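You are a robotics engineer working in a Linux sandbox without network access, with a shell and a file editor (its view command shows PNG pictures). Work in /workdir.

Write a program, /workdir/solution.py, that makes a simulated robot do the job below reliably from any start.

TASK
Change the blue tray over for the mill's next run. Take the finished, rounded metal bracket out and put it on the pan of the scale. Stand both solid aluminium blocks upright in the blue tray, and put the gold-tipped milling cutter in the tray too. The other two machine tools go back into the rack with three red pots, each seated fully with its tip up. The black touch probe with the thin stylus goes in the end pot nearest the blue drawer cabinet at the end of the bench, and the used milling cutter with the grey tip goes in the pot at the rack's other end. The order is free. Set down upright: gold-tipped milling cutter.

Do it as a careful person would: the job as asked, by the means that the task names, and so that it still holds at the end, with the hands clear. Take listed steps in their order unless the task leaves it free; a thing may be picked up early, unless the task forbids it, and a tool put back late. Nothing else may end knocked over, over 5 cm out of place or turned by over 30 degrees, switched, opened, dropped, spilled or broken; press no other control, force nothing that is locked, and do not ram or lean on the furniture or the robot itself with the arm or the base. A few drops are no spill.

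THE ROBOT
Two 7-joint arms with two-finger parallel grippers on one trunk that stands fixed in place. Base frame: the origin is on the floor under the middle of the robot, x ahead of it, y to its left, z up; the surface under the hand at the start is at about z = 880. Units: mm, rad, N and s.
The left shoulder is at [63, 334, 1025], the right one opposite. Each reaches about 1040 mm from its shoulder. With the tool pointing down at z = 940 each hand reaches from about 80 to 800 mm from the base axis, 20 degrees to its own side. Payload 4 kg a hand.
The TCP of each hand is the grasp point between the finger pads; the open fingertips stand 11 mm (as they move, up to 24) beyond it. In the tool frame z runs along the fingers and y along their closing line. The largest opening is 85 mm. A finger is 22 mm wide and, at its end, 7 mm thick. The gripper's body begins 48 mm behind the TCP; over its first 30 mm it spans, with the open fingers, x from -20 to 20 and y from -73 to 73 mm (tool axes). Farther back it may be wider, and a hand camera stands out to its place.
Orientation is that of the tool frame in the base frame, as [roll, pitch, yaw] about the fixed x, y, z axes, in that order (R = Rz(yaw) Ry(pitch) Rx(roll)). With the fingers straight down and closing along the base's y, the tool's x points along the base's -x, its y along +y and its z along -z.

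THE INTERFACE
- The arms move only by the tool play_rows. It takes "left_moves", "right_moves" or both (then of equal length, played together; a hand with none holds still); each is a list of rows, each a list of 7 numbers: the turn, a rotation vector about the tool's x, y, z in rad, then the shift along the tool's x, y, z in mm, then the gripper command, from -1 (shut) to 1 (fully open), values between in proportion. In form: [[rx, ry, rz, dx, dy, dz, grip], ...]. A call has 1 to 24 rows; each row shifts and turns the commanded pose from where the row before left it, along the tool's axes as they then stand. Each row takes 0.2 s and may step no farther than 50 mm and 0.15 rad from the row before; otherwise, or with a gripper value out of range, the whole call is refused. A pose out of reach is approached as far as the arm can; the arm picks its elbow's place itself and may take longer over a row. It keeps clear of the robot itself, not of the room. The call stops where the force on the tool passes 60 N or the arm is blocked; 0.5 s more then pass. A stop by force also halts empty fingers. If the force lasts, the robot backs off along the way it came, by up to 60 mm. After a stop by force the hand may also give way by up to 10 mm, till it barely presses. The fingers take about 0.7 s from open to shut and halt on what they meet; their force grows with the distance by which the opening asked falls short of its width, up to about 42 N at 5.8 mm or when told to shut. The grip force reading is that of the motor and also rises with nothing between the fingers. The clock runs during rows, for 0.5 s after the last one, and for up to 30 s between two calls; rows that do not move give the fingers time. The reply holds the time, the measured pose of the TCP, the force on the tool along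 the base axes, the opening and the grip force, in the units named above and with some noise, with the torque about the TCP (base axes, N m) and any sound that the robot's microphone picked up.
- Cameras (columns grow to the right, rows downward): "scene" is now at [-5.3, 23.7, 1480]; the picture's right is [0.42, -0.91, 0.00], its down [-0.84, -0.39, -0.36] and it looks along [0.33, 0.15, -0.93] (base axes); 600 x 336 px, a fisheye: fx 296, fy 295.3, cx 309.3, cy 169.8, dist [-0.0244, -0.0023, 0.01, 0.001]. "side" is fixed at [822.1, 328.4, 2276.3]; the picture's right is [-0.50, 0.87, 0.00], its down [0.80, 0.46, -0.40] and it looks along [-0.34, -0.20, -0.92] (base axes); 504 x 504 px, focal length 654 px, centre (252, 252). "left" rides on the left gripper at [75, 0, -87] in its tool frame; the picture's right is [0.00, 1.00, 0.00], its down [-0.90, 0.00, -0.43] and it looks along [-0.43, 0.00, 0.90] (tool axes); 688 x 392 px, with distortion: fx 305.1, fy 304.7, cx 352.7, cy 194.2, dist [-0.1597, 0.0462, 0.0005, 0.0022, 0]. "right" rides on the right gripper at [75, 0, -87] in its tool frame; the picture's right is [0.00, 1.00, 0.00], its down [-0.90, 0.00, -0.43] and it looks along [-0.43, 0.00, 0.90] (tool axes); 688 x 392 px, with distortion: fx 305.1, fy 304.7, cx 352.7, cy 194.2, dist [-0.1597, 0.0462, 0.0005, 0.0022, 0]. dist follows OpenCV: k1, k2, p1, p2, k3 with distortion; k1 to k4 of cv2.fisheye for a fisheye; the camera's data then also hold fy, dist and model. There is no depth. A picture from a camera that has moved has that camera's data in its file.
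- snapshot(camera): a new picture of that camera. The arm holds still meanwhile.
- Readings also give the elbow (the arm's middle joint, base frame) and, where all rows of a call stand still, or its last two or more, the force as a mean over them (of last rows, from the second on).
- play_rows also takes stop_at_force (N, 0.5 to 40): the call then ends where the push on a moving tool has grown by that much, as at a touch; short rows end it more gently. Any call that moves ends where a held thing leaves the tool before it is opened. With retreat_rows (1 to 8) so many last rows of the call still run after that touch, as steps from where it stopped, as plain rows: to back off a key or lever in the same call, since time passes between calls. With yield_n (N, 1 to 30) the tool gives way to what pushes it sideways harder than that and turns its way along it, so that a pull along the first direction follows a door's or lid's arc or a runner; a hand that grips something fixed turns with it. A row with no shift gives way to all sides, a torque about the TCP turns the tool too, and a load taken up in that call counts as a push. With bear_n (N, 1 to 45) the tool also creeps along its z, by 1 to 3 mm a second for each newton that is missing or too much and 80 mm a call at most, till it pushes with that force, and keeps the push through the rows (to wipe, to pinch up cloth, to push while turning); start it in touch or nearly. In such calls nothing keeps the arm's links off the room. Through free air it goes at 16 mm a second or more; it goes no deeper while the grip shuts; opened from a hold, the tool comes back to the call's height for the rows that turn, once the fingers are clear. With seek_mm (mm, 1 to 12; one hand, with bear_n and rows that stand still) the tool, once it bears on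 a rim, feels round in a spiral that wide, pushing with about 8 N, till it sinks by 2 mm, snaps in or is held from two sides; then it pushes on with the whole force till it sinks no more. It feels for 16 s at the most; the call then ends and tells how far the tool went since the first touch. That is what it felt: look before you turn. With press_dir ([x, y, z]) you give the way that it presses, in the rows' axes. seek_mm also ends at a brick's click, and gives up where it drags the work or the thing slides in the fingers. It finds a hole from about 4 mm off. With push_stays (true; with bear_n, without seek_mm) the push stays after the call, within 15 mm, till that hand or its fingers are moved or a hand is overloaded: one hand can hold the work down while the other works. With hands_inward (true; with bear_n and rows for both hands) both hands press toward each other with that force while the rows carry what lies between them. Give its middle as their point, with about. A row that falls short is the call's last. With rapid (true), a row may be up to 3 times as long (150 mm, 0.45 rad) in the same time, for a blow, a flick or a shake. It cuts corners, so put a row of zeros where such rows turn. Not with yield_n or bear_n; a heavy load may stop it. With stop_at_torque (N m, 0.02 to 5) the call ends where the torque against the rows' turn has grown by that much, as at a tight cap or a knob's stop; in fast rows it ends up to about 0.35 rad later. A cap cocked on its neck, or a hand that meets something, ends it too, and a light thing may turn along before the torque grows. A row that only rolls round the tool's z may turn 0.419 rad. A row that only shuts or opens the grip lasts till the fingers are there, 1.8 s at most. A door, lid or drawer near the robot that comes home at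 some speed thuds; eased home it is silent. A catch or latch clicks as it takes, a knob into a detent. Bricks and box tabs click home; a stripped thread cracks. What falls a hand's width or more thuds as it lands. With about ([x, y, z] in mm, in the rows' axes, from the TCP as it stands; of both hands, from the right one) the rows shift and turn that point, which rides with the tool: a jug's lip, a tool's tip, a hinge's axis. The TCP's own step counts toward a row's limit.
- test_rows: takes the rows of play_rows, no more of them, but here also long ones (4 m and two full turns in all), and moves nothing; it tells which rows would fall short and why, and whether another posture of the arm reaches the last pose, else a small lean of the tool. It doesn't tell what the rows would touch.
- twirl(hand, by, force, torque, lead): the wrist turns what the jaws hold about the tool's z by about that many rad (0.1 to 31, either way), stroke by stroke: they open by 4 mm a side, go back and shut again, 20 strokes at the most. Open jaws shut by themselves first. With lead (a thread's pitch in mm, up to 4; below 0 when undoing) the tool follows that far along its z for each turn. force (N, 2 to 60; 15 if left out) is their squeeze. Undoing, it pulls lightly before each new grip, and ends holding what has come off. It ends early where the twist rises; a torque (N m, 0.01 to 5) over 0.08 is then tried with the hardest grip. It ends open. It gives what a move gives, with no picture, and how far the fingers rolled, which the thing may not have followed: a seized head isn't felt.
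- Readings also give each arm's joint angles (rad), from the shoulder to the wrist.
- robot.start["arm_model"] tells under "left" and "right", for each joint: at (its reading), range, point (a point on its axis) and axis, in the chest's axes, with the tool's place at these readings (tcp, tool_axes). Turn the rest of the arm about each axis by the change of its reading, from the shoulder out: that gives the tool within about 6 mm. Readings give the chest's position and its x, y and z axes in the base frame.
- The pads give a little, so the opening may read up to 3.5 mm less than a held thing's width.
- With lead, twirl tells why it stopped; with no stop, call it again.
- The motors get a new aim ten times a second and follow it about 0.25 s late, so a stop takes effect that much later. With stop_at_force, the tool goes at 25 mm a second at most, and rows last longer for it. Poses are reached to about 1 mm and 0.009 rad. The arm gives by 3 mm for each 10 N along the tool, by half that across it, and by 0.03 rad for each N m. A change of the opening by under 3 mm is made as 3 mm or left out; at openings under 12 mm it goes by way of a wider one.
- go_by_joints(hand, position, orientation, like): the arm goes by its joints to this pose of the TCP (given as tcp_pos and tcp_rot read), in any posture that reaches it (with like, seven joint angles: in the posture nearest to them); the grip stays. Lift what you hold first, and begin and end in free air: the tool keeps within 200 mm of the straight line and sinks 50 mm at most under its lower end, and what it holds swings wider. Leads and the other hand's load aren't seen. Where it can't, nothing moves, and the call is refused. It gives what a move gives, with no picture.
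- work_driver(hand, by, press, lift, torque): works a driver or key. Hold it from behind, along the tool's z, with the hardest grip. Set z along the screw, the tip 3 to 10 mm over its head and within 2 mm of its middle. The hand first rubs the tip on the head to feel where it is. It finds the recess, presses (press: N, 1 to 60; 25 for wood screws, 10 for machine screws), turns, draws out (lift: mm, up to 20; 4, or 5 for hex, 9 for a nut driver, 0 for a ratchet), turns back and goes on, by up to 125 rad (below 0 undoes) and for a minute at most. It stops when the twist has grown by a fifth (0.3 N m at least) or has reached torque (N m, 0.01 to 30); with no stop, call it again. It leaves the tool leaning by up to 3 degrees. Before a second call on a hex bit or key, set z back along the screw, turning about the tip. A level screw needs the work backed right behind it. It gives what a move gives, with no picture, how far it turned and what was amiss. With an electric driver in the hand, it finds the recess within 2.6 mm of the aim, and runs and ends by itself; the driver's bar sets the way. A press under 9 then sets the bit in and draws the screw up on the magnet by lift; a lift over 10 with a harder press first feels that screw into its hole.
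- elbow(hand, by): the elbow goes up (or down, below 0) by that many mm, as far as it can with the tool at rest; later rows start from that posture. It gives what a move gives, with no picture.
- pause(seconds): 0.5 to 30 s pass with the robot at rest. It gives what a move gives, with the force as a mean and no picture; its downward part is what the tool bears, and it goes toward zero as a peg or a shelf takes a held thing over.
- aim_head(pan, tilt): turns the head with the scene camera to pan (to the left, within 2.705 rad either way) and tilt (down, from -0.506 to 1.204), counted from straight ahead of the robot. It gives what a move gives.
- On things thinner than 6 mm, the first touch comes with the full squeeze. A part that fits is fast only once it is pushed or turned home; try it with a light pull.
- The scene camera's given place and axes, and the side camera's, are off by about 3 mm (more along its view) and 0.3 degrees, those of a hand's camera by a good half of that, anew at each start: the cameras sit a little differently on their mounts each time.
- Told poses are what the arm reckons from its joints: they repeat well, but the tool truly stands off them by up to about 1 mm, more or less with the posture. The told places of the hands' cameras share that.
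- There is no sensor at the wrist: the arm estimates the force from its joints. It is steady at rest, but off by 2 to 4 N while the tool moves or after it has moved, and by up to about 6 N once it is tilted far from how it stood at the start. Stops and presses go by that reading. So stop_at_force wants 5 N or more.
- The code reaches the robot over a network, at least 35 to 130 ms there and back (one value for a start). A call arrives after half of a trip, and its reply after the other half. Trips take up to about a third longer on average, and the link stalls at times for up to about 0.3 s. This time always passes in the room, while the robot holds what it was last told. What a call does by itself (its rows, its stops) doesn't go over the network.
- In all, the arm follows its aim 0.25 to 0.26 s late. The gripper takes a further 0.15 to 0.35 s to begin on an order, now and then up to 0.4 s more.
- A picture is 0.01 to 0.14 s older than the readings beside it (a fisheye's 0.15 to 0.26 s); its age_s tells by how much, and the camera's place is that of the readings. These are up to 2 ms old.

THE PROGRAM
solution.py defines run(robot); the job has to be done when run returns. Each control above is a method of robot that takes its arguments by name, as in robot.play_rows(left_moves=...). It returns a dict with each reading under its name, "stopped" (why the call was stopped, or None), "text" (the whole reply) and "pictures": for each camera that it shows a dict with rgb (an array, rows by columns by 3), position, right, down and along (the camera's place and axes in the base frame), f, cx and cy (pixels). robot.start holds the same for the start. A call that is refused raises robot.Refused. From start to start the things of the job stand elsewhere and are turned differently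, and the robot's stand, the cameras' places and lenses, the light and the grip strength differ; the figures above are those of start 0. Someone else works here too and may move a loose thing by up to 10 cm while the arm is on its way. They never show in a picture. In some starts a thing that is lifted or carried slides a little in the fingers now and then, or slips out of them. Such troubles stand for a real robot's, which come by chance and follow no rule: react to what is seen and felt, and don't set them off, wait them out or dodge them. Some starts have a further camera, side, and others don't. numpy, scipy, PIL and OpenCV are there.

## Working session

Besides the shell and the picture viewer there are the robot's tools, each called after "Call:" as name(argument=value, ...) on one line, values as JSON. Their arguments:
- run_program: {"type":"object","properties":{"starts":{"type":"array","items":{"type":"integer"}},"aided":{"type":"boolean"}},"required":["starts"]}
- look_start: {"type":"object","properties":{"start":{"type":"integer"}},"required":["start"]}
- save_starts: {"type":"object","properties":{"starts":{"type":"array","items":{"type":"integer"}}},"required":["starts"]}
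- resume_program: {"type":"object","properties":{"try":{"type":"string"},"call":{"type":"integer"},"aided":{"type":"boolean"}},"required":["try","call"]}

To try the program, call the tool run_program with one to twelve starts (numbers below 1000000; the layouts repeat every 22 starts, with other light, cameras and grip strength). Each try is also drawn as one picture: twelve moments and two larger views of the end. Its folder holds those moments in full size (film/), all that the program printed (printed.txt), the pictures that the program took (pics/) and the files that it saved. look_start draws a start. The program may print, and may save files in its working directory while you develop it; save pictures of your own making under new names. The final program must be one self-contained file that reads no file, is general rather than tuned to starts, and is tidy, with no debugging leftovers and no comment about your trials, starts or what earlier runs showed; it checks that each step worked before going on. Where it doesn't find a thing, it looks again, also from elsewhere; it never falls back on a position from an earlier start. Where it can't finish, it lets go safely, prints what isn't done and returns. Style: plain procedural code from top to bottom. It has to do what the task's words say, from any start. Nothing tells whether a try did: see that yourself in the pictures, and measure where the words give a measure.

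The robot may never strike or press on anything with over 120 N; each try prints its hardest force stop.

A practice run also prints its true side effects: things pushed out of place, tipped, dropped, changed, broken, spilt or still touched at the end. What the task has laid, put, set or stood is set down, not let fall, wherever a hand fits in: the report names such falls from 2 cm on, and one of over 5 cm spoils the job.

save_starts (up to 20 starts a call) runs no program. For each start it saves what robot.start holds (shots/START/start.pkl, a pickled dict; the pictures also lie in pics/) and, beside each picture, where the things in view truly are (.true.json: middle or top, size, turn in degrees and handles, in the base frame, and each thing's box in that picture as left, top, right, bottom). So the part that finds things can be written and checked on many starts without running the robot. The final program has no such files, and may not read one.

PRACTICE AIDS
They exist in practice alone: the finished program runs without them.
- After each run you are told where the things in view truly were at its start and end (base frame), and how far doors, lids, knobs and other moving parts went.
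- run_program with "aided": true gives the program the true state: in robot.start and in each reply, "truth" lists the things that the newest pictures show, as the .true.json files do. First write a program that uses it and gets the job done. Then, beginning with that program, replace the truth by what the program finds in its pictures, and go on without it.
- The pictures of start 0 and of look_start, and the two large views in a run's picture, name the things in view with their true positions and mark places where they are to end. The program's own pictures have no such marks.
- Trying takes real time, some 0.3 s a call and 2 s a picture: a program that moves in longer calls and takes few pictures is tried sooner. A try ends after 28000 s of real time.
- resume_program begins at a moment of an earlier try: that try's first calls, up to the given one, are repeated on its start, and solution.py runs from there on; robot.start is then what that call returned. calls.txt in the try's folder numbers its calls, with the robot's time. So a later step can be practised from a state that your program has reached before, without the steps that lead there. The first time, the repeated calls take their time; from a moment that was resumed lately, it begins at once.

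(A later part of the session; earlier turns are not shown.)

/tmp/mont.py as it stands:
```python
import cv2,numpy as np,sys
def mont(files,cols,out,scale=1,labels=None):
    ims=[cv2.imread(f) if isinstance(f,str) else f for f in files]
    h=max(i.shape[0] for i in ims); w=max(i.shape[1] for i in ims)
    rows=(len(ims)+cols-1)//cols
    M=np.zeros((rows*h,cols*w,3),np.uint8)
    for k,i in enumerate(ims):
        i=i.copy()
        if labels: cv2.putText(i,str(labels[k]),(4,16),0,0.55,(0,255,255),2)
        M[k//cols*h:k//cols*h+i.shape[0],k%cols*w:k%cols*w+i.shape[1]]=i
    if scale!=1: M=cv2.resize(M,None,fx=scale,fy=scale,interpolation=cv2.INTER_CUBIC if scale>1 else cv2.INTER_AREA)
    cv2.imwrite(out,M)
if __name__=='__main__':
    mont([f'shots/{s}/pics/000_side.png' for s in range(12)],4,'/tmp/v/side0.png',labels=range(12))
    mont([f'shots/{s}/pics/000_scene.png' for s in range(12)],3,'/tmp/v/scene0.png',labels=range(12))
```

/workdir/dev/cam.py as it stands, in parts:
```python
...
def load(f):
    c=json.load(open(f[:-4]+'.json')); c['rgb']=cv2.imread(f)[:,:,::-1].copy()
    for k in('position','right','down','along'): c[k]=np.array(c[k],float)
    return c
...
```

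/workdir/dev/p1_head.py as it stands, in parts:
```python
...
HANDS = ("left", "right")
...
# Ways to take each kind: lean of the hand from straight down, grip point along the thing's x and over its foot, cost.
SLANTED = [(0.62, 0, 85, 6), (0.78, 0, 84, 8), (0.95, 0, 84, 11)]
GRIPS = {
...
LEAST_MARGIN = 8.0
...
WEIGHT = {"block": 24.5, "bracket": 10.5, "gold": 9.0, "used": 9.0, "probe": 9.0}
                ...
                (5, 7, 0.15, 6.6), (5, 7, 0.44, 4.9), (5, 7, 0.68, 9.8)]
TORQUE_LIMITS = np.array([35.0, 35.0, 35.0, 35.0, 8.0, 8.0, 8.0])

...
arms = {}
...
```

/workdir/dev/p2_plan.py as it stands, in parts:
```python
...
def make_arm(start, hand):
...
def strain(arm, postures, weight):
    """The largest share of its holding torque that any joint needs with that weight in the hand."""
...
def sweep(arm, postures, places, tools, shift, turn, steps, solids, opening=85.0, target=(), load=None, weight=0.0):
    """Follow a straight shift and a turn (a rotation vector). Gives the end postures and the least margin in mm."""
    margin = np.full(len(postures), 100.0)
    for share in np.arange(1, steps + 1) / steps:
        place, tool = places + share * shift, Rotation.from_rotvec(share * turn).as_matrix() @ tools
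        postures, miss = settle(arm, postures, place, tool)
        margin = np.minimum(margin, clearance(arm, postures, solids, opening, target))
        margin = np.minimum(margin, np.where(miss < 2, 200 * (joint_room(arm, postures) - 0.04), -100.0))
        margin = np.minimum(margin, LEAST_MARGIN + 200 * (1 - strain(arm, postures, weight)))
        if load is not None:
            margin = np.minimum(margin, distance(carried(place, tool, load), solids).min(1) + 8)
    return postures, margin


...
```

```bash
cd /workdir; grep -n "blocked" -B1 -A1 runs/011_start4/calls.txt | cut -c1-300 | head; cat > /tmp/t4.py <<'E'
import sys,pickle,glob; sys.path.insert(0,'/workdir/dev')
exec(''.join(open(f'/workdir/dev/{f}.py').read() for f in('p1_head','p2_plan','p2b_choose','p4_move')))
np.set_printoptions(precision=2,suppress=True,linewidth=200)
st=pickle.load(open('/workdir/shots/0/start.pkl','rb'))
for h in HANDS: arms[h]=make_arm(st,h)
for f in sys.argv[1:]:
    D=pickle.load(open(f+'/data.pkl','rb'))
    for d in D:
        if d['cam']=='scene' or d['tag'] in('close rack','close tray'): continue
        h=d['cam']; n=d['tag'].split(' ',1)[1]; q=np.array([d['now'][h+'_joint angles']])
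        s=strain(arms[h],q,WEIGHT[d['world'][n]['kind']])[0]
        if s>0.9: print(f[-7:],d['tag'],round(d['now']['time']),q[0],round(s,3),d['now'][h+'_tcp_pos'])
E
python3 /tmp/t4.py runs/011_start4 runs/011_start14
```

```text
_start4 close bracket 169 [ 0.33  0.86  0.02  0.84 -0.79  1.26  1.44] 0.933 [659.7, -84.6, 1038.9]
_start4 close bracket 176 [ 0.42  0.99  0.    0.8  -0.79  1.12  1.43] 0.994 [659.9, -157.3, 964.0]
_start4 close bracket 192 [ 0.32  1.01 -0.01  0.48 -0.7   1.5   1.19] 0.98 [670.1, -87.7, 1046.4]
_start4 close bracket 223 [ 0.28  0.98 -0.41  0.9  -0.41  0.91  1.23] 0.957 [659.7, -156.0, 965.2]
_start4 load bracket 230 [ 0.34  0.92 -0.37  0.6  -0.36  1.22  1.04] 0.959 [659.1, -156.0, 1091.4]
_start4 load second block 480 [ 0.89  0.46  0.43  1.49  0.23  0.65 -0.66] 0.929 [642.2, -52.1, 1054.9]
start14 close used 54 [-0.06  1.04 -0.77  1.09  1.64  0.64 -1.26] 0.974 [906.4, -171.4, 964.1]
start14 load used 59 [-0.07  0.98 -0.89  0.97  1.46  0.76 -1.01] 0.963 [906.7, -172.0, 1050.1]
start14 load bracket 146 [ 0.99  1.03  1.32  0.68 -0.88  1.34 -0.29] 0.932 [712.3, 60.0, 1046.8]
start14 close second block 294 [ 0.04  0.69 -0.52  1.46 -0.41  0.76  1.35] 0.926 [562.6, 37.1, 966.1]
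start14 load second block 299 [ 0.06  0.6  -0.5   1.31 -0.38  0.98  1.22] 0.919 [562.7, 36.8, 1051.8]
start14 close probe 413 [ 0.13  0.94 -0.38  0.98  0.22  0.49  0.13] 0.974 [853.3, -45.6, 964.5]
start14 load probe 419 [ 0.19  0.89 -0.39  0.51  0.19  1.    0.17] 0.977 [854.1, -46.0, 1135.7]
```

```bash
cd /workdir; python3 - <<'E'
p='dev/p2_plan.py'; s=open(p).read()
s=s.replace('''        margin = np.minimum(margin, LEAST_MARGIN + 200 * (1 - strain(arm, postures, weight)))
''','''        spare = 1 - strain(arm, postures, weight)
        margin = np.minimum(margin, np.where(spare > -0.008, LEAST_MARGIN + 200 * spare, -100.0))
''')
open(p,'w').write(s)
p='dev/p1_head.py'; s=open(p).read()
s=s.replace("[35.0, 35.0, 35.0, 35.0, 8.0, 8.0, 8.0]","[34.3, 34.3, 34.3, 34.3, 8.0, 8.0, 8.0]")
s=s.replace("(0.95, 0, 84, 11)]","(0.95, 0, 84, 11), (1.15, 0, 83, 15)]")
open(p,'w').write(s)
E
cd dev; cat p1_head.py p0_dev.py p2_plan.py p2b_choose.py p3_truth.py p4_move.py p5_job.py p9_dev.py > ../solution.py
```

```text
(no output)
```

Call:
run_program(starts=[110,112,113,115,116,117,118,119,120,123,126,131], aided=true)

```text
start 110: the program ran to its end; ended at 364 s after 191 calls; force stops 0; side effects: gauge stand tipped; gauge stand was pushed out of place; gauge slider was changed; picture: runs/012_start110/film.png
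truly, at the start (base frame, mm): milled bracket middle [470.0, -146.0, 932.0], turned 90.0 degrees; parts scale pan top [480.0, 384.0, 985.0], turned 90.0 degrees; aluminium block middle [304.0, 106.0, 930.0], turned 43.0 degrees; parts tray top [470.0, -146.0, 884.0], turned 92.0 degrees; aluminium block middle [503.0, 125.0, 930.0], turned 38.0 degrees; used milling cutter middle [656.0, -162.0, 951.0], turned -65.0 degrees; right tool rack pot top [240.0, -80.0, 892.0], turned 90.0 degrees; touch probe middle [625.0, 21.0, 958.0], turned -171.0 degrees; left tool rack pot top [240.0, -320.0, 892.0], turned 90.0 degrees; gold-tipped milling cutter middle [240.0, -200.0, 964.0], turned 90.0 degrees; parts tray middle [470.0, -146.0, 910.0], turned 92.0 degrees; parts scale middle [500.0, 384.0, 1090.0], turned 90.0 degrees; oil brush middle [280.0, -550.0, 979.0], turned 90.0 degrees; oil dish middle [450.0, -530.0, 898.0], turned 90.0 degrees; brush pot middle [280.0, -550.0, 935.0], turned 90.0 degrees
truly, at the end (base frame, mm): milled bracket middle [480.0, 383.0, 1033.0], turned 90.0 degrees; parts scale pan top [480.0, 384.0, 985.0], turned 90.0 degrees; aluminium block middle [474.0, -243.0, 934.0], turned 1.0 degrees; parts tray top [470.0, -146.0, 884.0], turned 92.0 degrees; aluminium block middle [467.0, -50.0, 934.0], turned 2.0 degrees; used milling cutter middle [240.0, -80.0, 964.0], turned -66.0 degrees; right tool rack pot top [240.0, -80.0, 892.0], turned 90.0 degrees; touch probe middle [240.0, -320.0, 971.0], turned -80.0 degrees; left tool rack pot top [240.0, -320.0, 892.0], turned 90.0 degrees; gold-tipped milling cutter middle [510.0, -145.0, 955.0], turned 32.0 degrees; height gauge power button middle [205.0, 588.0, 955.0], slid to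 -0.0 (shut 0.0, open 4.0); height gauge slider middle [195.0, 611.0, 927.0], slid to 18.5 (shut 0.0, open 160.0); oil brush middle [280.0, -550.0, 979.0], turned 90.0 degrees; brush pot middle [280.0, -550.0, 935.0], turned 90.0 degrees; measuring jug middle [300.0, -750.0, 952.0], turned 110.0 degrees; height gauge middle [239.0, 621.0, 925.0], turned -178.0 degrees
truly, parts that move: parts scale tare button slides from 0 (shut) to 2 (open) mm: -0 at the start, -0 to -0 on the way, -0 at the end; height gauge power button slides from 0 (shut) to 4 (open) mm: -0 at the start, -0 to -0 on the way, -0 at the end; height gauge slider slides from 0 (shut) to 160 (open) mm: 18.5 at the start, 18.5 to 18.5 on the way, 18.5 at the end
The tray is changed over.
sim 364 s, real 268 s, 45 pictures brl fir sel usr prr gor

start 112: the program ran to its end; ended at 390 s after 214 calls; force stops 0; side effects: none; picture: runs/012_start112/film.png
truly, at the start (base frame, mm): milled bracket middle [570.0, -148.0, 932.0], turned 90.0 degrees; parts scale pan top [580.0, 382.0, 985.0], turned 90.0 degrees; aluminium block middle [418.0, 55.0, 930.0], turned 3.0 degrees; parts tray top [570.0, -148.0, 884.0], turned 92.0 degrees; aluminium block middle [563.0, 125.0, 930.0], turned 64.0 degrees; used milling cutter middle [745.0, -133.0, 951.0], turned 123.0 degrees; right tool rack pot top [340.0, -80.0, 892.0], turned 90.0 degrees; touch probe middle [703.0, 94.0, 958.0], turned -50.0 degrees; left tool rack pot top [340.0, -320.0, 892.0], turned 90.0 degrees; gold-tipped milling cutter middle [340.0, -200.0, 964.0], turned 90.0 degrees; oil brush middle [380.0, -550.0, 979.0], turned 90.0 degrees; brush pot middle [380.0, -550.0, 935.0], turned 90.0 degrees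; measuring jug middle [400.0, -750.0, 952.0], turned 110.0 degrees; oil dish middle [550.0, -530.0, 898.0], turned 90.0 degrees; lid middle [410.0, -960.0, 1063.0], turned 90.0 degrees; parts tray middle [570.0, -148.0, 910.0], turned 92.0 degrees
truly, at the end (base frame, mm): milled bracket middle [580.0, 383.0, 1033.0], turned -90.0 degrees; parts scale pan top [580.0, 382.0, 985.0], turned 90.0 degrees; aluminium block middle [574.0, -244.0, 934.0], turned 2.0 degrees; parts tray top [570.0, -147.0, 884.0], turned 92.0 degrees; aluminium block middle [566.0, -51.0, 934.0], turned 1.0 degrees; used milling cutter middle [341.0, -80.0, 964.0], turned 93.0 degrees; right tool rack pot top [340.0, -80.0, 892.0], turned 90.0 degrees; touch probe middle [340.0, -321.0, 971.0], turned -110.0 degrees; left tool rack pot top [340.0, -320.0, 892.0], turned 90.0 degrees; gold-tipped milling cutter middle [570.0, -147.0, 955.0], turned 92.0 degrees; oil brush middle [380.0, -550.0, 979.0], turned 90.0 degrees; brush pot middle [380.0, -550.0, 935.0], turned 90.0 degrees; measuring jug middle [400.0, -750.0, 952.0], turned 110.0 degrees
truly, parts that move: parts scale tare button slides from 0 (shut) to 2 (open) mm: -0 at the start, -0 to -0 on the way, -0 at the end
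48    !! stop move stopped in row 7 (left hand): the held thing left the tool; the commanded pose is now the measured one
96    !! tilt load bracket bracket [ 580.    381.   1005.     -4.71    0.05]
96    !! slid bracket [-0.33 -0.48 -5.6 ]
139    !! slid first block [  0.02  -0.38 -10.5 ]
251    !! slid used [-0.7 -0.4 -7.3]
The tray is changed over.
sim 390 s, real 283 s, 49 pictures brl brl fir sel usr prl gor

start 113: the program ran to its end; ended at 365 s after 195 calls; force stops 0; side effects: none; picture: runs/012_start113/film.png
truly, at the start (base frame, mm): milled bracket middle [470.0, 2.0, 932.0], turned 90.0 degrees; parts scale pan top [480.0, 532.0, 985.0], turned 90.0 degrees; aluminium block middle [289.0, 268.0, 930.0], turned -32.0 degrees; parts tray top [470.0, 2.0, 884.0], turned 92.0 degrees; aluminium block middle [446.0, 236.0, 930.0], turned 94.0 degrees; used milling cutter middle [694.0, 55.0, 951.0], turned -5.0 degrees; right tool rack pot top [240.0, 20.0, 892.0], turned 90.0 degrees; touch probe middle [550.0, 254.0, 958.0], turned -143.0 degrees; left tool rack pot top [240.0, -220.0, 892.0], turned 90.0 degrees; gold-tipped milling cutter middle [240.0, -100.0, 964.0], turned 90.0 degrees; parts tray middle [470.0, 2.0, 910.0], turned 92.0 degrees; parts scale middle [500.0, 532.0, 1090.0], turned 90.0 degrees; oil brush middle [280.0, -450.0, 979.0], turned 90.0 degrees
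truly, at the end (base frame, mm): milled bracket middle [481.0, 532.0, 1033.0], turned 90.0 degrees; parts scale pan top [480.0, 532.0, 985.0], turned 90.0 degrees; aluminium block middle [473.0, -96.0, 934.0], turned -178.0 degrees; parts tray top [470.0, 2.0, 884.0], turned 92.0 degrees; aluminium block middle [466.0, 98.0, 934.0], turned 2.0 degrees; used milling cutter middle [240.0, 18.0, 964.0], turned -35.0 degrees; right tool rack pot top [240.0, 20.0, 892.0], turned 90.0 degrees; touch probe middle [239.0, -220.0, 971.0], turned -53.0 degrees; left tool rack pot top [240.0, -220.0, 892.0], turned 90.0 degrees; gold-tipped milling cutter middle [510.0, 3.0, 955.0], turned 32.0 degrees; measuring jug middle [300.0, -650.0, 952.0], turned 110.0 degrees; oil brush middle [280.0, -450.0, 979.0], turned 90.0 degrees; lid middle [310.0, -860.0, 1063.0], turned 90.0 degrees; brush pot middle [280.0, -450.0, 935.0], turned 90.0 degrees; coolant concentrate bottle middle [310.0, -860.0, 974.0], turned 90.0 degrees
truly, parts that move: height gauge slider slides from 0 (shut) to 160 (open) mm: 2.3 at the start, 2.3 to 2.3 on the way, 2.3 at the end; parts scale tare button slides from 0 (shut) to 2 (open) mm: -0 at the start, -0 to -0 on the way, -0 at the end
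The tray is changed over.
sim 365 s, real 268 s, 45 pictures brl fil sel usl prr gor

start 115: the program ran to its end; ended at 381 s after 194 calls; force stops 0; side effects: none; picture: runs/012_start115/film.png
truly, at the start (base frame, mm): milled bracket middle [572.0, -100.0, 932.0], turned 90.0 degrees; parts scale pan top [582.0, 430.0, 985.0], turned 90.0 degrees; aluminium block middle [239.0, 239.0, 930.0], turned 120.0 degrees; parts tray top [572.0, -100.0, 884.0], turned 92.0 degrees; aluminium block middle [372.0, 53.0, 930.0], turned -76.0 degrees; used milling cutter middle [737.0, 4.0, 951.0], turned -99.0 degrees; right tool rack pot top [240.0, 20.0, 892.0], turned 90.0 degrees; touch probe middle [637.0, 146.0, 958.0], turned -170.0 degrees; left tool rack pot top [240.0, -220.0, 892.0], turned 90.0 degrees; gold-tipped milling cutter middle [240.0, -100.0, 964.0], turned 90.0 degrees; oil brush middle [280.0, -450.0, 979.0], turned 90.0 degrees; brush pot middle [280.0, -450.0, 935.0], turned 90.0 degrees; oil dish middle [450.0, -430.0, 898.0], turned 90.0 degrees; measuring jug middle [300.0, -650.0, 952.0], turned 110.0 degrees; parts tray middle [572.0, -100.0, 910.0], turned 92.0 degrees; parts scale middle [602.0, 430.0, 1090.0], turned 90.0 degrees
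truly, at the end (base frame, mm): milled bracket middle [582.0, 431.0, 1033.0], turned -90.0 degrees; parts scale pan top [582.0, 430.0, 985.0], turned 90.0 degrees; aluminium block middle [576.0, -196.0, 934.0], turned 2.0 degrees; parts tray top [572.0, -100.0, 884.0], turned 92.0 degrees; aluminium block middle [569.0, -4.0, 934.0], turned 2.0 degrees; used milling cutter middle [240.0, 19.0, 964.0], turned -159.0 degrees; right tool rack pot top [240.0, 20.0, 892.0], turned 90.0 degrees; touch probe middle [239.0, -220.0, 971.0], turned -50.0 degrees; left tool rack pot top [240.0, -220.0, 892.0], turned 90.0 degrees; gold-tipped milling cutter middle [573.0, -100.0, 955.0], turned 92.0 degrees; measuring jug middle [300.0, -650.0, 952.0], turned 110.0 degrees; oil brush middle [280.0, -450.0, 979.0], turned 90.0 degrees; lid middle [310.0, -860.0, 1063.0], turned 90.0 degrees; brush pot middle [280.0, -450.0, 935.0], turned 90.0 degrees; coolant concentrate bottle middle [310.0, -860.0, 974.0], turned 90.0 degrees
truly, parts that move: parts scale tare button slides from 0 (shut) to 2 (open) mm: -0 at the start, -0 to -0 on the way, -0 at the end
The tray is changed over.
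sim 381 s, real 269 s, 45 pictures brl fir sel usl prr gor

start 116: the program ran to its end; ended at 350 s after 192 calls; force stops 0; side effects: none; picture: runs/012_start116/film.png
truly, at the start (base frame, mm): milled bracket middle [470.0, -113.0, 932.0], turned 90.0 degrees; parts scale pan top [480.0, 417.0, 985.0], turned 90.0 degrees; aluminium block middle [279.0, 76.0, 930.0], turned 90.0 degrees; parts tray top [470.0, -113.0, 884.0], turned 92.0 degrees; aluminium block middle [468.0, 117.0, 930.0], turned 0.0 degrees; used milling cutter middle [642.0, -17.0, 951.0], turned -171.0 degrees; right tool rack pot top [240.0, -80.0, 892.0], turned 90.0 degrees; touch probe middle [616.0, 122.0, 958.0], turned -11.0 degrees; left tool rack pot top [240.0, -320.0, 892.0], turned 90.0 degrees; gold-tipped milling cutter middle [240.0, -200.0, 964.0], turned 90.0 degrees; parts tray middle [470.0, -113.0, 910.0], turned 92.0 degrees; parts scale middle [500.0, 417.0, 1090.0], turned 90.0 degrees
truly, at the end (base frame, mm): milled bracket middle [481.0, 417.0, 1033.0], turned 90.0 degrees; parts scale pan top [480.0, 417.0, 985.0], turned 90.0 degrees; aluminium block middle [473.0, -210.0, 934.0], turned 2.0 degrees; parts tray top [470.0, -113.0, 884.0], turned 92.0 degrees; aluminium block middle [467.0, -16.0, 934.0], turned 2.0 degrees; used milling cutter middle [241.0, -81.0, 964.0], turned -171.0 degrees; right tool rack pot top [240.0, -80.0, 892.0], turned 90.0 degrees; touch probe middle [240.0, -319.0, 971.0], turned 49.0 degrees; left tool rack pot top [240.0, -320.0, 892.0], turned 90.0 degrees; gold-tipped milling cutter middle [510.0, -112.0, 955.0], turned 32.0 degrees; oil brush middle [280.0, -550.0, 979.0], turned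 90.0 degrees; brush pot middle [280.0, -550.0, 935.0], turned 90.0 degrees; measuring jug middle [300.0, -750.0, 952.0], turned 110.0 degrees; lid middle [310.0, -960.0, 1063.0], turned 90.0 degrees
truly, parts that move: height gauge slider slides from 0 (shut) to 160 (open) mm: 2.3 at the start, 2.3 to 2.3 on the way, 2.3 at the end; parts scale tare button slides from 0 (shut) to 2 (open) mm: -0 at the start, -0 to -0 on the way, -0 at the end
151    !! slid second block [ 0.95 -0.49 -3.01]
The tray is changed over.
sim 350 s, real 263 s, 45 pictures brl fir sel usl prr gor

start 117: the program ran to its end; ended at 364 s after 201 calls; force stops 0; side effects: none; picture: runs/012_start117/film.png
truly, at the start (base frame, mm): milled bracket middle [520.0, 26.0, 932.0], turned 90.0 degrees; parts scale pan top [530.0, 556.0, 985.0], turned 90.0 degrees; aluminium block middle [319.0, 251.0, 930.0], turned 136.0 degrees; parts tray top [520.0, 26.0, 884.0], turned 92.0 degrees; aluminium block middle [503.0, 271.0, 930.0], turned -97.0 degrees; used milling cutter middle [740.0, 33.0, 951.0], turned 71.0 degrees; right tool rack pot top [290.0, 70.0, 892.0], turned 90.0 degrees; touch probe middle [608.0, 324.0, 958.0], turned 89.0 degrees; left tool rack pot top [290.0, -170.0, 892.0], turned 90.0 degrees; gold-tipped milling cutter middle [290.0, -50.0, 964.0], turned 90.0 degrees; parts tray middle [520.0, 26.0, 910.0], turned 92.0 degrees; parts scale middle [550.0, 556.0, 1090.0], turned 90.0 degrees; oil brush middle [330.0, -400.0, 979.0], turned 90.0 degrees; oil dish middle [500.0, -380.0, 898.0], turned 90.0 degrees; brush pot middle [330.0, -400.0, 935.0], turned 90.0 degrees
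truly, at the end (base frame, mm): milled bracket middle [530.0, 557.0, 1033.0], turned 60.0 degrees; parts scale pan top [530.0, 556.0, 985.0], turned 90.0 degrees; aluminium block middle [524.0, -71.0, 934.0], turned 2.0 degrees; parts tray top [520.0, 26.0, 884.0], turned 92.0 degrees; aluminium block middle [516.0, 123.0, 934.0], turned -178.0 degrees; used milling cutter middle [291.0, 70.0, 964.0], turned 13.0 degrees; right tool rack pot top [290.0, 70.0, 892.0], turned 90.0 degrees; touch probe middle [290.0, -171.0, 971.0], turned -31.0 degrees; left tool rack pot top [290.0, -170.0, 892.0], turned 90.0 degrees; gold-tipped milling cutter middle [562.0, 31.0, 955.0], turned 152.0 degrees; lid middle [360.0, -810.0, 1063.0], turned 90.0 degrees; measuring jug middle [350.0, -600.0, 952.0], turned 110.0 degrees; oil brush middle [330.0, -400.0, 979.0], turned 90.0 degrees; brush pot middle [330.0, -400.0, 935.0], turned 90.0 degrees; coolant concentrate bottle middle [360.0, -810.0, 974.0], turned 90.0 degrees
truly, parts that move: height gauge slider slides from 0 (shut) to 160 (open) mm: 2.3 at the start, 2.3 to 2.3 on the way, 2.3 at the end; parts scale tare button slides from 0 (shut) to 2 (open) mm: -0 at the start, -0 to -0 on the way, -0 at the end
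225    !! slid used [ 0.39  1.29 -4.6 ]
The tray is changed over.
sim 364 s, real 248 s, 45 pictures brl fil sel usl prl gol

start 118: the program ran to its end; ended at 364 s after 191 calls; force stops 0; side effects: none; picture: runs/012_start118/film.png
truly, at the start (base frame, mm): milled bracket middle [470.0, -141.0, 932.0], turned 90.0 degrees; parts scale pan top [480.0, 389.0, 985.0], turned 90.0 degrees; aluminium block middle [245.0, 97.0, 930.0], turned -131.0 degrees; parts tray top [470.0, -141.0, 884.0], turned 92.0 degrees; aluminium block middle [365.0, 145.0, 930.0], turned 90.0 degrees; used milling cutter middle [718.0, -130.0, 951.0], turned -179.0 degrees; right tool rack pot top [240.0, -80.0, 892.0], turned 90.0 degrees; touch probe middle [534.0, 86.0, 958.0], turned 178.0 degrees; left tool rack pot top [240.0, -320.0, 892.0], turned 90.0 degrees; gold-tipped milling cutter middle [240.0, -200.0, 964.0], turned 90.0 degrees; parts tray middle [470.0, -141.0, 910.0], turned 92.0 degrees; parts scale middle [500.0, 389.0, 1090.0], turned 90.0 degrees
truly, at the end (base frame, mm): milled bracket middle [481.0, 389.0, 1033.0], turned 90.0 degrees; parts scale pan top [480.0, 389.0, 985.0], turned 90.0 degrees; aluminium block middle [474.0, -238.0, 934.0], turned -179.0 degrees; parts tray top [470.0, -141.0, 884.0], turned 92.0 degrees; aluminium block middle [467.0, -44.0, 934.0], turned -178.0 degrees; used milling cutter middle [240.0, -80.0, 964.0], turned -55.0 degrees; right tool rack pot top [240.0, -80.0, 892.0], turned 90.0 degrees; touch probe middle [241.0, -320.0, 971.0], turned -151.0 degrees; left tool rack pot top [240.0, -320.0, 892.0], turned 90.0 degrees; gold-tipped milling cutter middle [510.0, -140.0, 955.0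], turned 32.0 degrees; oil brush middle [280.0, -550.0, 979.0], turned 90.0 degrees; brush pot middle [280.0, -550.0, 935.0], turned 90.0 degrees; measuring jug middle [300.0, -750.0, 952.0], turned 110.0 degrees; lid middle [310.0, -960.0, 1063.0], turned 90.0 degrees
truly, parts that move: parts scale tare button slides from 0 (shut) to 2 (open) mm: -0 at the start, -0 to -0 on the way, -0 at the end; height gauge slider slides from 0 (shut) to 160 (open) mm: 2.3 at the start, 2.3 to 2.3 on the way, 2.3 at the end
220    !! moved load used used [ 239.81  -80.02 1010.2     3.14] [ 246.    -79.   1002.      0.      0.07]
220    !! tilt load used used [ 246.    -79.   1002.      0.      0.07]
220    !! slid used [ 6.19  1.02 -8.2 ]
The tray is changed over.
sim 364 s, real 258 s, 45 pictures brl fir sel usr prr gor

start 119: the program ran to its end; ended at 467 s after 236 calls; force stops 0; side effects: none; picture: runs/012_start119/film.png
truly, at the start (base frame, mm): milled bracket middle [513.0, -200.0, 932.0], turned 90.0 degrees; parts scale pan top [523.0, 330.0, 985.0], turned 90.0 degrees; aluminium block middle [244.0, 156.0, 930.0], turned 43.0 degrees; parts tray top [513.0, -200.0, 884.0], turned 92.0 degrees; aluminium block middle [440.0, 94.0, 930.0], turned 168.0 degrees; used milling cutter middle [670.0, -74.0, 951.0], turned 3.0 degrees; right tool rack pot top [240.0, -80.0, 892.0], turned 90.0 degrees; touch probe middle [599.0, 100.0, 958.0], turned -119.0 degrees; left tool rack pot top [240.0, -320.0, 892.0], turned 90.0 degrees; gold-tipped milling cutter middle [240.0, -200.0, 964.0], turned 90.0 degrees; parts tray middle [513.0, -200.0, 910.0], turned 92.0 degrees; parts scale middle [543.0, 330.0, 1090.0], turned 90.0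 degrees; oil brush middle [280.0, -550.0, 979.0], turned 90.0 degrees; oil dish middle [450.0, -530.0, 898.0], turned 90.0 degrees; brush pot middle [280.0, -550.0, 935.0], turned 90.0 degrees
truly, at the end (base frame, mm): milled bracket middle [501.0, 272.0, 1033.0], turned 90.0 degrees; parts scale pan top [523.0, 330.0, 985.0], turned 90.0 degrees; aluminium block middle [518.0, -297.0, 934.0], turned 2.0 degrees; parts tray top [513.0, -200.0, 884.0], turned 92.0 degrees; aluminium block middle [510.0, -102.0, 934.0], turned -178.0 degrees; used milling cutter middle [241.0, -80.0, 964.0], turned -28.0 degrees; right tool rack pot top [240.0, -80.0, 892.0], turned 90.0 degrees; touch probe middle [240.0, -320.0, 971.0], turned -59.0 degrees; left tool rack pot top [240.0, -320.0, 892.0], turned 90.0 degrees; gold-tipped milling cutter middle [553.0, -199.0, 955.0], turned 29.0 degrees; oil brush middle [280.0, -550.0, 979.0], turned 90.0 degrees; brush pot middle [280.0, -550.0, 935.0], turned 90.0 degrees; measuring jug middle [300.0, -750.0, 952.0], turned 110.0 degrees; lid middle [310.0, -960.0, 1063.0], turned 90.0 degrees
truly, parts that move: height gauge slider slides from 0 (shut) to 160 (open) mm: 2.3 at the start, 2.3 to 2.3 on the way, 2.3 at the end; parts scale tare button slides from 0 (shut) to 2 (open) mm: -0 at the start, -0 to -0 on the way, -0 at the end
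60    !! tilt load bracket bracket [ 502.    276.   1049.     -1.57    0.07]
60    !! slid bracket [ -0.25   0.88 -14.59]
293    !! slid second block [ 0.06 -0.06 -3.8 ]
344    !! slid second block [ 0.21 -0.52 -5.5 ]
396    !! stop move stopped in row 6 (right hand): the held thing left the tool; the commanded pose is now the measured one
The tray is changed over.
sim 467 s, real 356 s, 55 pictures brr fir usl prr sel ser gor gor

start 120: the program ran to its end; ended at 379 s after 195 calls; force stops 0; side effects: none; picture: runs/012_start120/film.png
truly, at the start (base frame, mm): milled bracket middle [544.0, -150.0, 932.0], turned 90.0 degrees; parts scale pan top [554.0, 380.0, 985.0], turned 90.0 degrees; aluminium block middle [329.0, 115.0, 930.0], turned 90.0 degrees; parts tray top [545.0, -150.0, 884.0], turned 92.0 degrees; aluminium block middle [563.0, 116.0, 930.0], turned -83.0 degrees; used milling cutter middle [855.0, -1.0, 951.0], turned -45.0 degrees; right tool rack pot top [390.0, -30.0, 892.0], turned 90.0 degrees; touch probe middle [691.0, 139.0, 958.0], turned -21.0 degrees; left tool rack pot top [390.0, -270.0, 892.0], turned 90.0 degrees; gold-tipped milling cutter middle [390.0, -150.0, 964.0], turned 90.0 degrees; parts scale middle [574.0, 380.0, 1090.0], turned 90.0 degrees; parts tray middle [545.0, -150.0, 910.0], turned 92.0 degrees; oil brush middle [430.0, -500.0, 979.0], turned 90.0 degrees; brush pot middle [430.0, -500.0, 935.0], turned 90.0 degrees; parts scale tare button middle [717.0, 440.0, 944.0], slid to -0.0 (shut 0.0, open 2.0)
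truly, at the end (base frame, mm): milled bracket middle [554.0, 381.0, 1033.0], turned -90.0 degrees; parts scale pan top [554.0, 380.0, 985.0], turned 90.0 degrees; aluminium block middle [550.0, -248.0, 934.0], turned 2.0 degrees; parts tray top [545.0, -150.0, 884.0], turned 92.0 degrees; aluminium block middle [543.0, -53.0, 934.0], turned 2.0 degrees; used milling cutter middle [390.0, -30.0, 964.0], turned -105.0 degrees; right tool rack pot top [390.0, -30.0, 892.0], turned 90.0 degrees; touch probe middle [391.0, -271.0, 971.0], turned -113.0 degrees; left tool rack pot top [390.0, -270.0, 892.0], turned 90.0 degrees; gold-tipped milling cutter middle [506.0, -150.0, 955.0], turned 152.0 degrees; oil brush middle [430.0, -500.0, 979.0], turned 90.0 degrees
truly, parts that move: parts scale tare button slides from 0 (shut) to 2 (open) mm: -0 at the start, -0 to -0 on the way, -0 at the end; height gauge slider slides from 0 (shut) to 160 (open) mm: 2.3 at the start, 2.3 to 2.3 on the way, 2.3 at the end
61    !! tilt load bracket bracket [ 555.    380.   1000.     -4.71    0.07]
61    !! slid bracket [ 2.13  0.71 -8.64]
108    !! slid first block [ 0.66  0.3  -5.41]
298    !! slid probe [-1.88  2.94 -4.7 ]
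360    !! tilt close tray gold [ 503.   -156.    959.      0.      0.05]
360    !! tilt load gold gold [ 503.   -156.    959.      0.      0.05]
360    !! slid gold [-2.69 -3.52 -6.9 ]
The tray is changed over.
sim 379 s, real 263 s, 45 pictures brl fir sel usr prl gor

start 123: the program ran to its end; ended at 382 s after 203 calls; force stops 0; side effects: none; picture: runs/012_start123/film.png
truly, at the start (base frame, mm): milled bracket middle [574.0, -250.0, 932.0], turned 90.0 degrees; parts scale pan top [584.0, 280.0, 985.0], turned 90.0 degrees; aluminium block middle [336.0, 109.0, 930.0], turned -56.0 degrees; parts tray top [574.0, -250.0, 884.0], turned 92.0 degrees; aluminium block middle [544.0, -7.0, 930.0], turned -145.0 degrees; used milling cutter middle [764.0, -119.0, 951.0], turned -105.0 degrees; right tool rack pot top [290.0, -130.0, 892.0], turned 90.0 degrees; touch probe middle [744.0, 53.0, 958.0], turned 124.0 degrees; left tool rack pot top [290.0, -370.0, 892.0], turned 90.0 degrees; gold-tipped milling cutter middle [290.0, -250.0, 964.0], turned 90.0 degrees; parts tray middle [574.0, -250.0, 910.0], turned 92.0 degrees; parts scale middle [604.0, 280.0, 1090.0], turned 90.0 degrees; oil brush middle [330.0, -600.0, 979.0], turned 90.0 degrees; brush pot middle [330.0, -600.0, 935.0], turned 90.0 degrees
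truly, at the end (base frame, mm): milled bracket middle [564.0, 226.0, 1033.0], turned 90.0 degrees; parts scale pan top [584.0, 280.0, 985.0], turned 90.0 degrees; aluminium block middle [578.0, -349.0, 934.0], turned 2.0 degrees; parts tray top [574.0, -250.0, 884.0], turned 92.0 degrees; aluminium block middle [569.0, -151.0, 934.0], turned -178.0 degrees; used milling cutter middle [291.0, -128.0, 964.0], turned -165.0 degrees; right tool rack pot top [290.0, -130.0, 892.0], turned 90.0 degrees; touch probe middle [290.0, -369.0, 971.0], turned 123.0 degrees; left tool rack pot top [290.0, -370.0, 892.0], turned 90.0 degrees; gold-tipped milling cutter middle [574.0, -251.0, 955.0], turned 92.0 degrees; oil brush middle [330.0, -600.0, 979.0], turned 90.0 degrees; brush pot middle [330.0, -600.0, 935.0], turned 90.0 degrees; measuring jug middle [350.0, -800.0, 952.0], turned 110.0 degrees
truly, parts that move: height gauge slider slides from 0 (shut) to 160 (open) mm: 2.3 at the start, 2.3 to 2.3 on the way, 2.3 at the end; parts scale tare button slides from 0 (shut) to 2 (open) mm: -0 at the start, -0 to -0 on the way, -0 at the end
159    !! slid second block [ 2.11  0.78 -2.41]
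The tray is changed over.
sim 382 s, real 263 s, 45 pictures brr fir ser usr prr gor

start 126: the program ran to its end; ended at 464 s after 236 calls; force stops 0; side effects: cutter is still touched; picture: runs/012_start126/film.png
truly, at the start (base frame, mm): milled bracket middle [527.0, -50.0, 932.0], turned 90.0 degrees; parts scale pan top [537.0, 480.0, 985.0], turned 90.0 degrees; aluminium block middle [291.0, 416.0, 930.0], turned 124.0 degrees; parts tray top [527.0, -50.0, 884.0], turned 92.0 degrees; aluminium block middle [499.0, 242.0, 930.0], turned 27.0 degrees; used milling cutter middle [755.0, 21.0, 951.0], turned 103.0 degrees; right tool rack pot top [240.0, 70.0, 892.0], turned 90.0 degrees; touch probe middle [671.0, 275.0, 958.0], turned 179.0 degrees; left tool rack pot top [240.0, -170.0, 892.0], turned 90.0 degrees; gold-tipped milling cutter middle [240.0, -50.0, 964.0], turned 90.0 degrees; parts scale middle [557.0, 480.0, 1090.0], turned 90.0 degrees; parts tray middle [527.0, -50.0, 910.0], turned 92.0 degrees; oil brush middle [280.0, -400.0, 979.0], turned 90.0 degrees; brush pot middle [280.0, -400.0, 935.0], turned 90.0 degrees; oil dish middle [450.0, -380.0, 898.0], turned 90.0 degrees
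truly, at the end (base frame, mm): milled bracket middle [537.0, 480.0, 1033.0], turned 90.0 degrees; parts scale pan top [537.0, 480.0, 985.0], turned 90.0 degrees; aluminium block middle [529.0, -147.0, 934.0], turned 1.0 degrees; aluminium block middle [523.0, 46.0, 934.0], turned 3.0 degrees; used milling cutter middle [3.0, 98.0, 765.0], turned -62.0 degrees; right tool rack pot top [240.0, 70.0, 892.0], turned 90.0 degrees; touch probe middle [240.0, -171.0, 971.0], turned -1.0 degrees; left tool rack pot top [240.0, -170.0, 892.0], turned 90.0 degrees; gold-tipped milling cutter middle [488.0, -50.0, 955.0], turned 89.0 degrees; lid middle [310.0, -810.0, 1063.0], turned 90.0 degrees; measuring jug middle [300.0, -600.0, 952.0], turned 110.0 degrees; oil brush middle [280.0, -400.0, 979.0], turned 90.0 degrees; coolant concentrate bottle middle [310.0, -810.0, 974.0], turned 90.0 degrees; brush pot middle [280.0, -400.0, 935.0], turned 90.0 degrees
truly, parts that move: parts scale tare button slides from 0 (shut) to 2 (open) mm: -0 at the start, -0 to -0 on the way, -0 at the end
ack used [  3.    98.   712.     0.     1.82]
214    !! tilt close probe used [  3.    98.   712.     0.     1.82]
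221    !! tilt close probe used [  3.    98.   712.     0.     1.82]
226    !! tilt load probe used [  3.    98.   712.     0.     1.82]
234    !! tilt load probe used [  3.    98.   712.     0.     1.82]
248    !! tilt close probe used [  3.    98.   712.     0.     1.82]
257    !! tilt survey used [  3.    98.   712.     0.     1.82]
257    !! TOPPLED used
267    !! tilt close first block used [  3.    98.   712.     0.     1.82]
274    !! tilt close first block used [  3.    98.   712.     0.     1.82]
278    !! tilt load first block used [  3.    98.   712.     0.     1.82]
282    !! tilt load first block used [  3.    98.   712.     0.     1.82]
292    !! tilt close first block used [  3.    98.   712.     0.     1.82]
302    !! tilt survey used [  3.    98.   712.     0.     1.82]
302    !! TOPPLED used
314    !! tilt close first block used [  3.    98.   712.     0.     1.82]
321    !! tilt close first block used [  3.    98.   712.     0.     1.82]
326    !! tilt load first block used [  3.    98.   712.     0.     1.82]
332    !! tilt close tray used [  3.    98.   713.     0.     1.82]
332    !! tilt load first block used [  3.    98.   713.     0.     1.82]
332    !! slid first block [ 0.62 -0.07 -4.1 ]
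346    !! tilt close first block used [  3.    98.   712.     0.     1.82]
357    !! tilt survey used [  3.    98.   712.     0.     1.82]
357    !! TOPPLED used
378    !! tilt close gold used [  3.    98.   712.     0.     1.82]
385    !! tilt close gold used [  3.    98.   712.     0.     1.82]
389    !! stop move stopped in row 7 (left hand): the held thing left the tool; the commanded pose is now the measured one
395    !! tilt close gold used [  3.    98.   712.     0.     1.82]
405    !! tilt survey used [  3.    98.   712.     0.     1.82]
405    !! TOPPLED used
426    !! tilt close gold used [  3.    98.   712.     0.     1.82]
433    !! tilt close gold used [  3.    98.   712.     0.     1.82]
437    !! tilt load gold used [  3.    98.   712.     0.     1.82]
442    !! tilt close tray used [  3.    98.   712.     0.     1.82]
442    !! tilt load gold used [  3.    98.   712.     0.     1.82]
454    !! tilt close gold used [  3.    98.   712.     0.     1.82]
464    !! tilt survey used [  3.    98.   712.     0.     1.82]
464    !! TOPPLED used
Not done: used
sim 464 s, real 377 s, 54 pictures brl sel usl prl fil fir gol gol

start 131: the program ran to its end; ended at 416 s after 223 calls; force stops 0; side effects: none; picture: runs/012_start131/film.png
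truly, at the start (base frame, mm): milled bracket middle [601.0, -250.0, 932.0], turned 90.0 degrees; parts scale pan top [611.0, 280.0, 985.0], turned 90.0 degrees; aluminium block middle [436.0, -170.0, 930.0], turned 87.0 degrees; parts tray top [601.0, -250.0, 884.0], turned 92.0 degrees; aluminium block middle [541.0, 24.0, 930.0], turned -48.0 degrees; used milling cutter middle [813.0, -213.0, 951.0], turned -29.0 degrees; right tool rack pot top [290.0, -130.0, 892.0], turned 90.0 degrees; touch probe middle [794.0, -44.0, 958.0], turned 61.0 degrees; left tool rack pot top [290.0, -370.0, 892.0], turned 90.0 degrees; gold-tipped milling cutter middle [290.0, -250.0, 964.0], turned 90.0 degrees; parts scale middle [631.0, 280.0, 1090.0], turned 90.0 degrees; parts tray middle [601.0, -250.0, 910.0], turned 92.0 degrees
truly, at the end (base frame, mm): milled bracket middle [589.0, 225.0, 1033.0], turned 90.0 degrees; parts scale pan top [611.0, 280.0, 985.0], turned 90.0 degrees; aluminium block middle [603.0, -349.0, 934.0], turned 1.0 degrees; parts tray top [601.0, -250.0, 884.0], turned 92.0 degrees; aluminium block middle [597.0, -153.0, 934.0], turned 2.0 degrees; used milling cutter middle [290.0, -129.0, 964.0], turned -87.0 degrees; right tool rack pot top [290.0, -130.0, 892.0], turned 90.0 degrees; touch probe middle [290.0, -369.0, 971.0], turned 91.0 degrees; left tool rack pot top [290.0, -370.0, 892.0], turned 90.0 degrees; gold-tipped milling cutter middle [602.0, -249.0, 955.0], turned 92.0 degrees; oil brush middle [330.0, -600.0, 979.0], turned 90.0 degrees; brush pot middle [330.0, -600.0, 935.0], turned 90.0 degrees; measuring jug middle [350.0, -800.0, 952.0], turned 110.0 degrees
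truly, parts that move: parts scale tare button slides from 0 (shut) to 2 (open) mm: -0 at the start, -0 to -0 on the way, -0 at the end; height gauge slider slides from 0 (shut) to 160 (open) mm: 2.3 at the start, 2.3 to 2.3 on the way, 2.3 at the end
61    !! slid bracket [ 1.01 -0.12 -2.89]
108    !! slid first block [ 1.17 -0.1  -6.5 ]
167    !! slid used [  0.87  -0.16 -13.2 ]
The tray is changed over.
sim 416 s, real 306 s, 51 pictures brr fir usr prr sel ser gor
```

```bash
cd /workdir; awk '$1>=135 && $1<=200' runs/012_start126/log.txt | grep -v "tilt" | cut -c1-190; echo; head -12 runs/012_start110/log.txt | cut -c1-160; ls runs/012_start110/film; python3 -c "
import pickle,sys,cv2,numpy as np
sys.path.insert(0,'/tmp')
from mont import mont
D=pickle.load(open('runs/012_start110/data.pkl','rb'))
I=[i for i,d in enumerate(D) if d['cam']=='scene'][:6]
for i in I: print(D[i]['tag'],D[i]['now']['time'],[(t['name'],t.get('centre'),t.get('size'),t.get('tilt')) for t in D[i]['truth'] if t['name']=='height gauge'])
mont([cv2.imdecode(D[i]['pic']['png'],1)[:,:,::-1].copy() for i in I],3,'/tmp/v/a.png',labels=[D[i]['tag'] for i in I])
"
```

```text
159      down [754.5  21.7 965.2] F [1.2, 0.2, -1.1] w 85.3 0.0  
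161      shut [754.3  21.5 965. ] F [1.2, -0.2, -1.1] w 43.2 30.2  
164      move [ 755.7   21.7 1095.1] F [0.4, 0.4, -8.8] w 43.2 29.8  
166      move [ 497.1   47.3 1093.9] F [0.7, -0.7, -9.0] w 43.2 29.7  
169      move [ 240.5   70.2 1095.3] F [0.8, -2.5, -1.8] w 30.4 1.6 stopped in row 11 (left hand): the held thing left the tool; the commanded pose is now the measured one 
169    !! stop move stopped in row 11 (left hand): the held thing left the tool; the commanded pose is now the measured one
171      open [ 240.6   70.4 1095.4] F [0.3, -1.5, -1.9] w 64.1 0.1  
175    !! moved close used used [240.    69.5  893.    -2.09] [  3.    98.   712.     0.     1.82]
184    !! TOPPLED used
184 == probe left lean 0.62 [ 455.5    52.5   240.   -170.   1011.    893.     -3.14    7.99] merit -7

27 == bracket left lean 0.26 [ 475.    119.    480.    384.   1011.    985.      0.      3.28] merit 24
46      down [ 469.7 -154.1  962.5] F [-1.1, 0.5, 0.0] w 85.1 0.1  
48      shut [ 470.1 -153.7  962.7] F [-0.5, 0.2, -0.3] w 16.0 34.4  
51      move [ 470.6 -153.8 1088.7] F [-3.0, 0.0, -12.0] w 16.0 34.8  
54      move [ 473.9  112.  1089.7] F [-1.3, 0.8, -10.4] w 16.0 34.8  
57      move [ 480.4  376.2 1088.5] F [-0.1, 0.5, -11.0] w 16.0 34.3  
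58      move [ 480.2  376.9 1084. ] F [-0.4, 1.0, -10.2] w 16.0 34.9  
58      move [ 479.5  375.7 1083.9] F [0.0, 0.8, -10.0] w 16.0 35.2  
61      move [ 479.9  375.7 1063.6] F [0.5, 0.8, -8.5] w 16.0 34.8 stopped in row 12 (left hand): the force on the tool changed by as much as was asked; the com
63      open [ 479.9  375.6 1063.6] F [0.1, 0.9, 0.0] w 37.8 0.1  
76 == first block right lean 0.0 [ 388.69  -68.47  473.39 -242.94  966.    884.     -0.72    3.22] merit 13
95      down [304.  106.4 959.2] F [0.0, -1.1, 0.0] w 85.1 0.1  
00_0s.png
01_12s.png
02_39s.png
03_63s.png
04_89s.png
05_112s.png
06_142s.png
07_180s.png
08_215s.png
09_258s.png
10_325s.png
11_364s.png
first 1.3 []
right 3.6 []
left 6.2 []
survey 27.3 [('height gauge', [239.0, 621.0, 925.0], [90.0, 90.0, 330.0], 90)]
survey 75.7 [('height gauge', [239.0, 621.0, 925.0], [90.0, 90.0, 330.0], 90)]
survey 125.9 [('height gauge', [239.0, 621.0, 925.0], [90.0, 90.0, 330.0], 90)]
```

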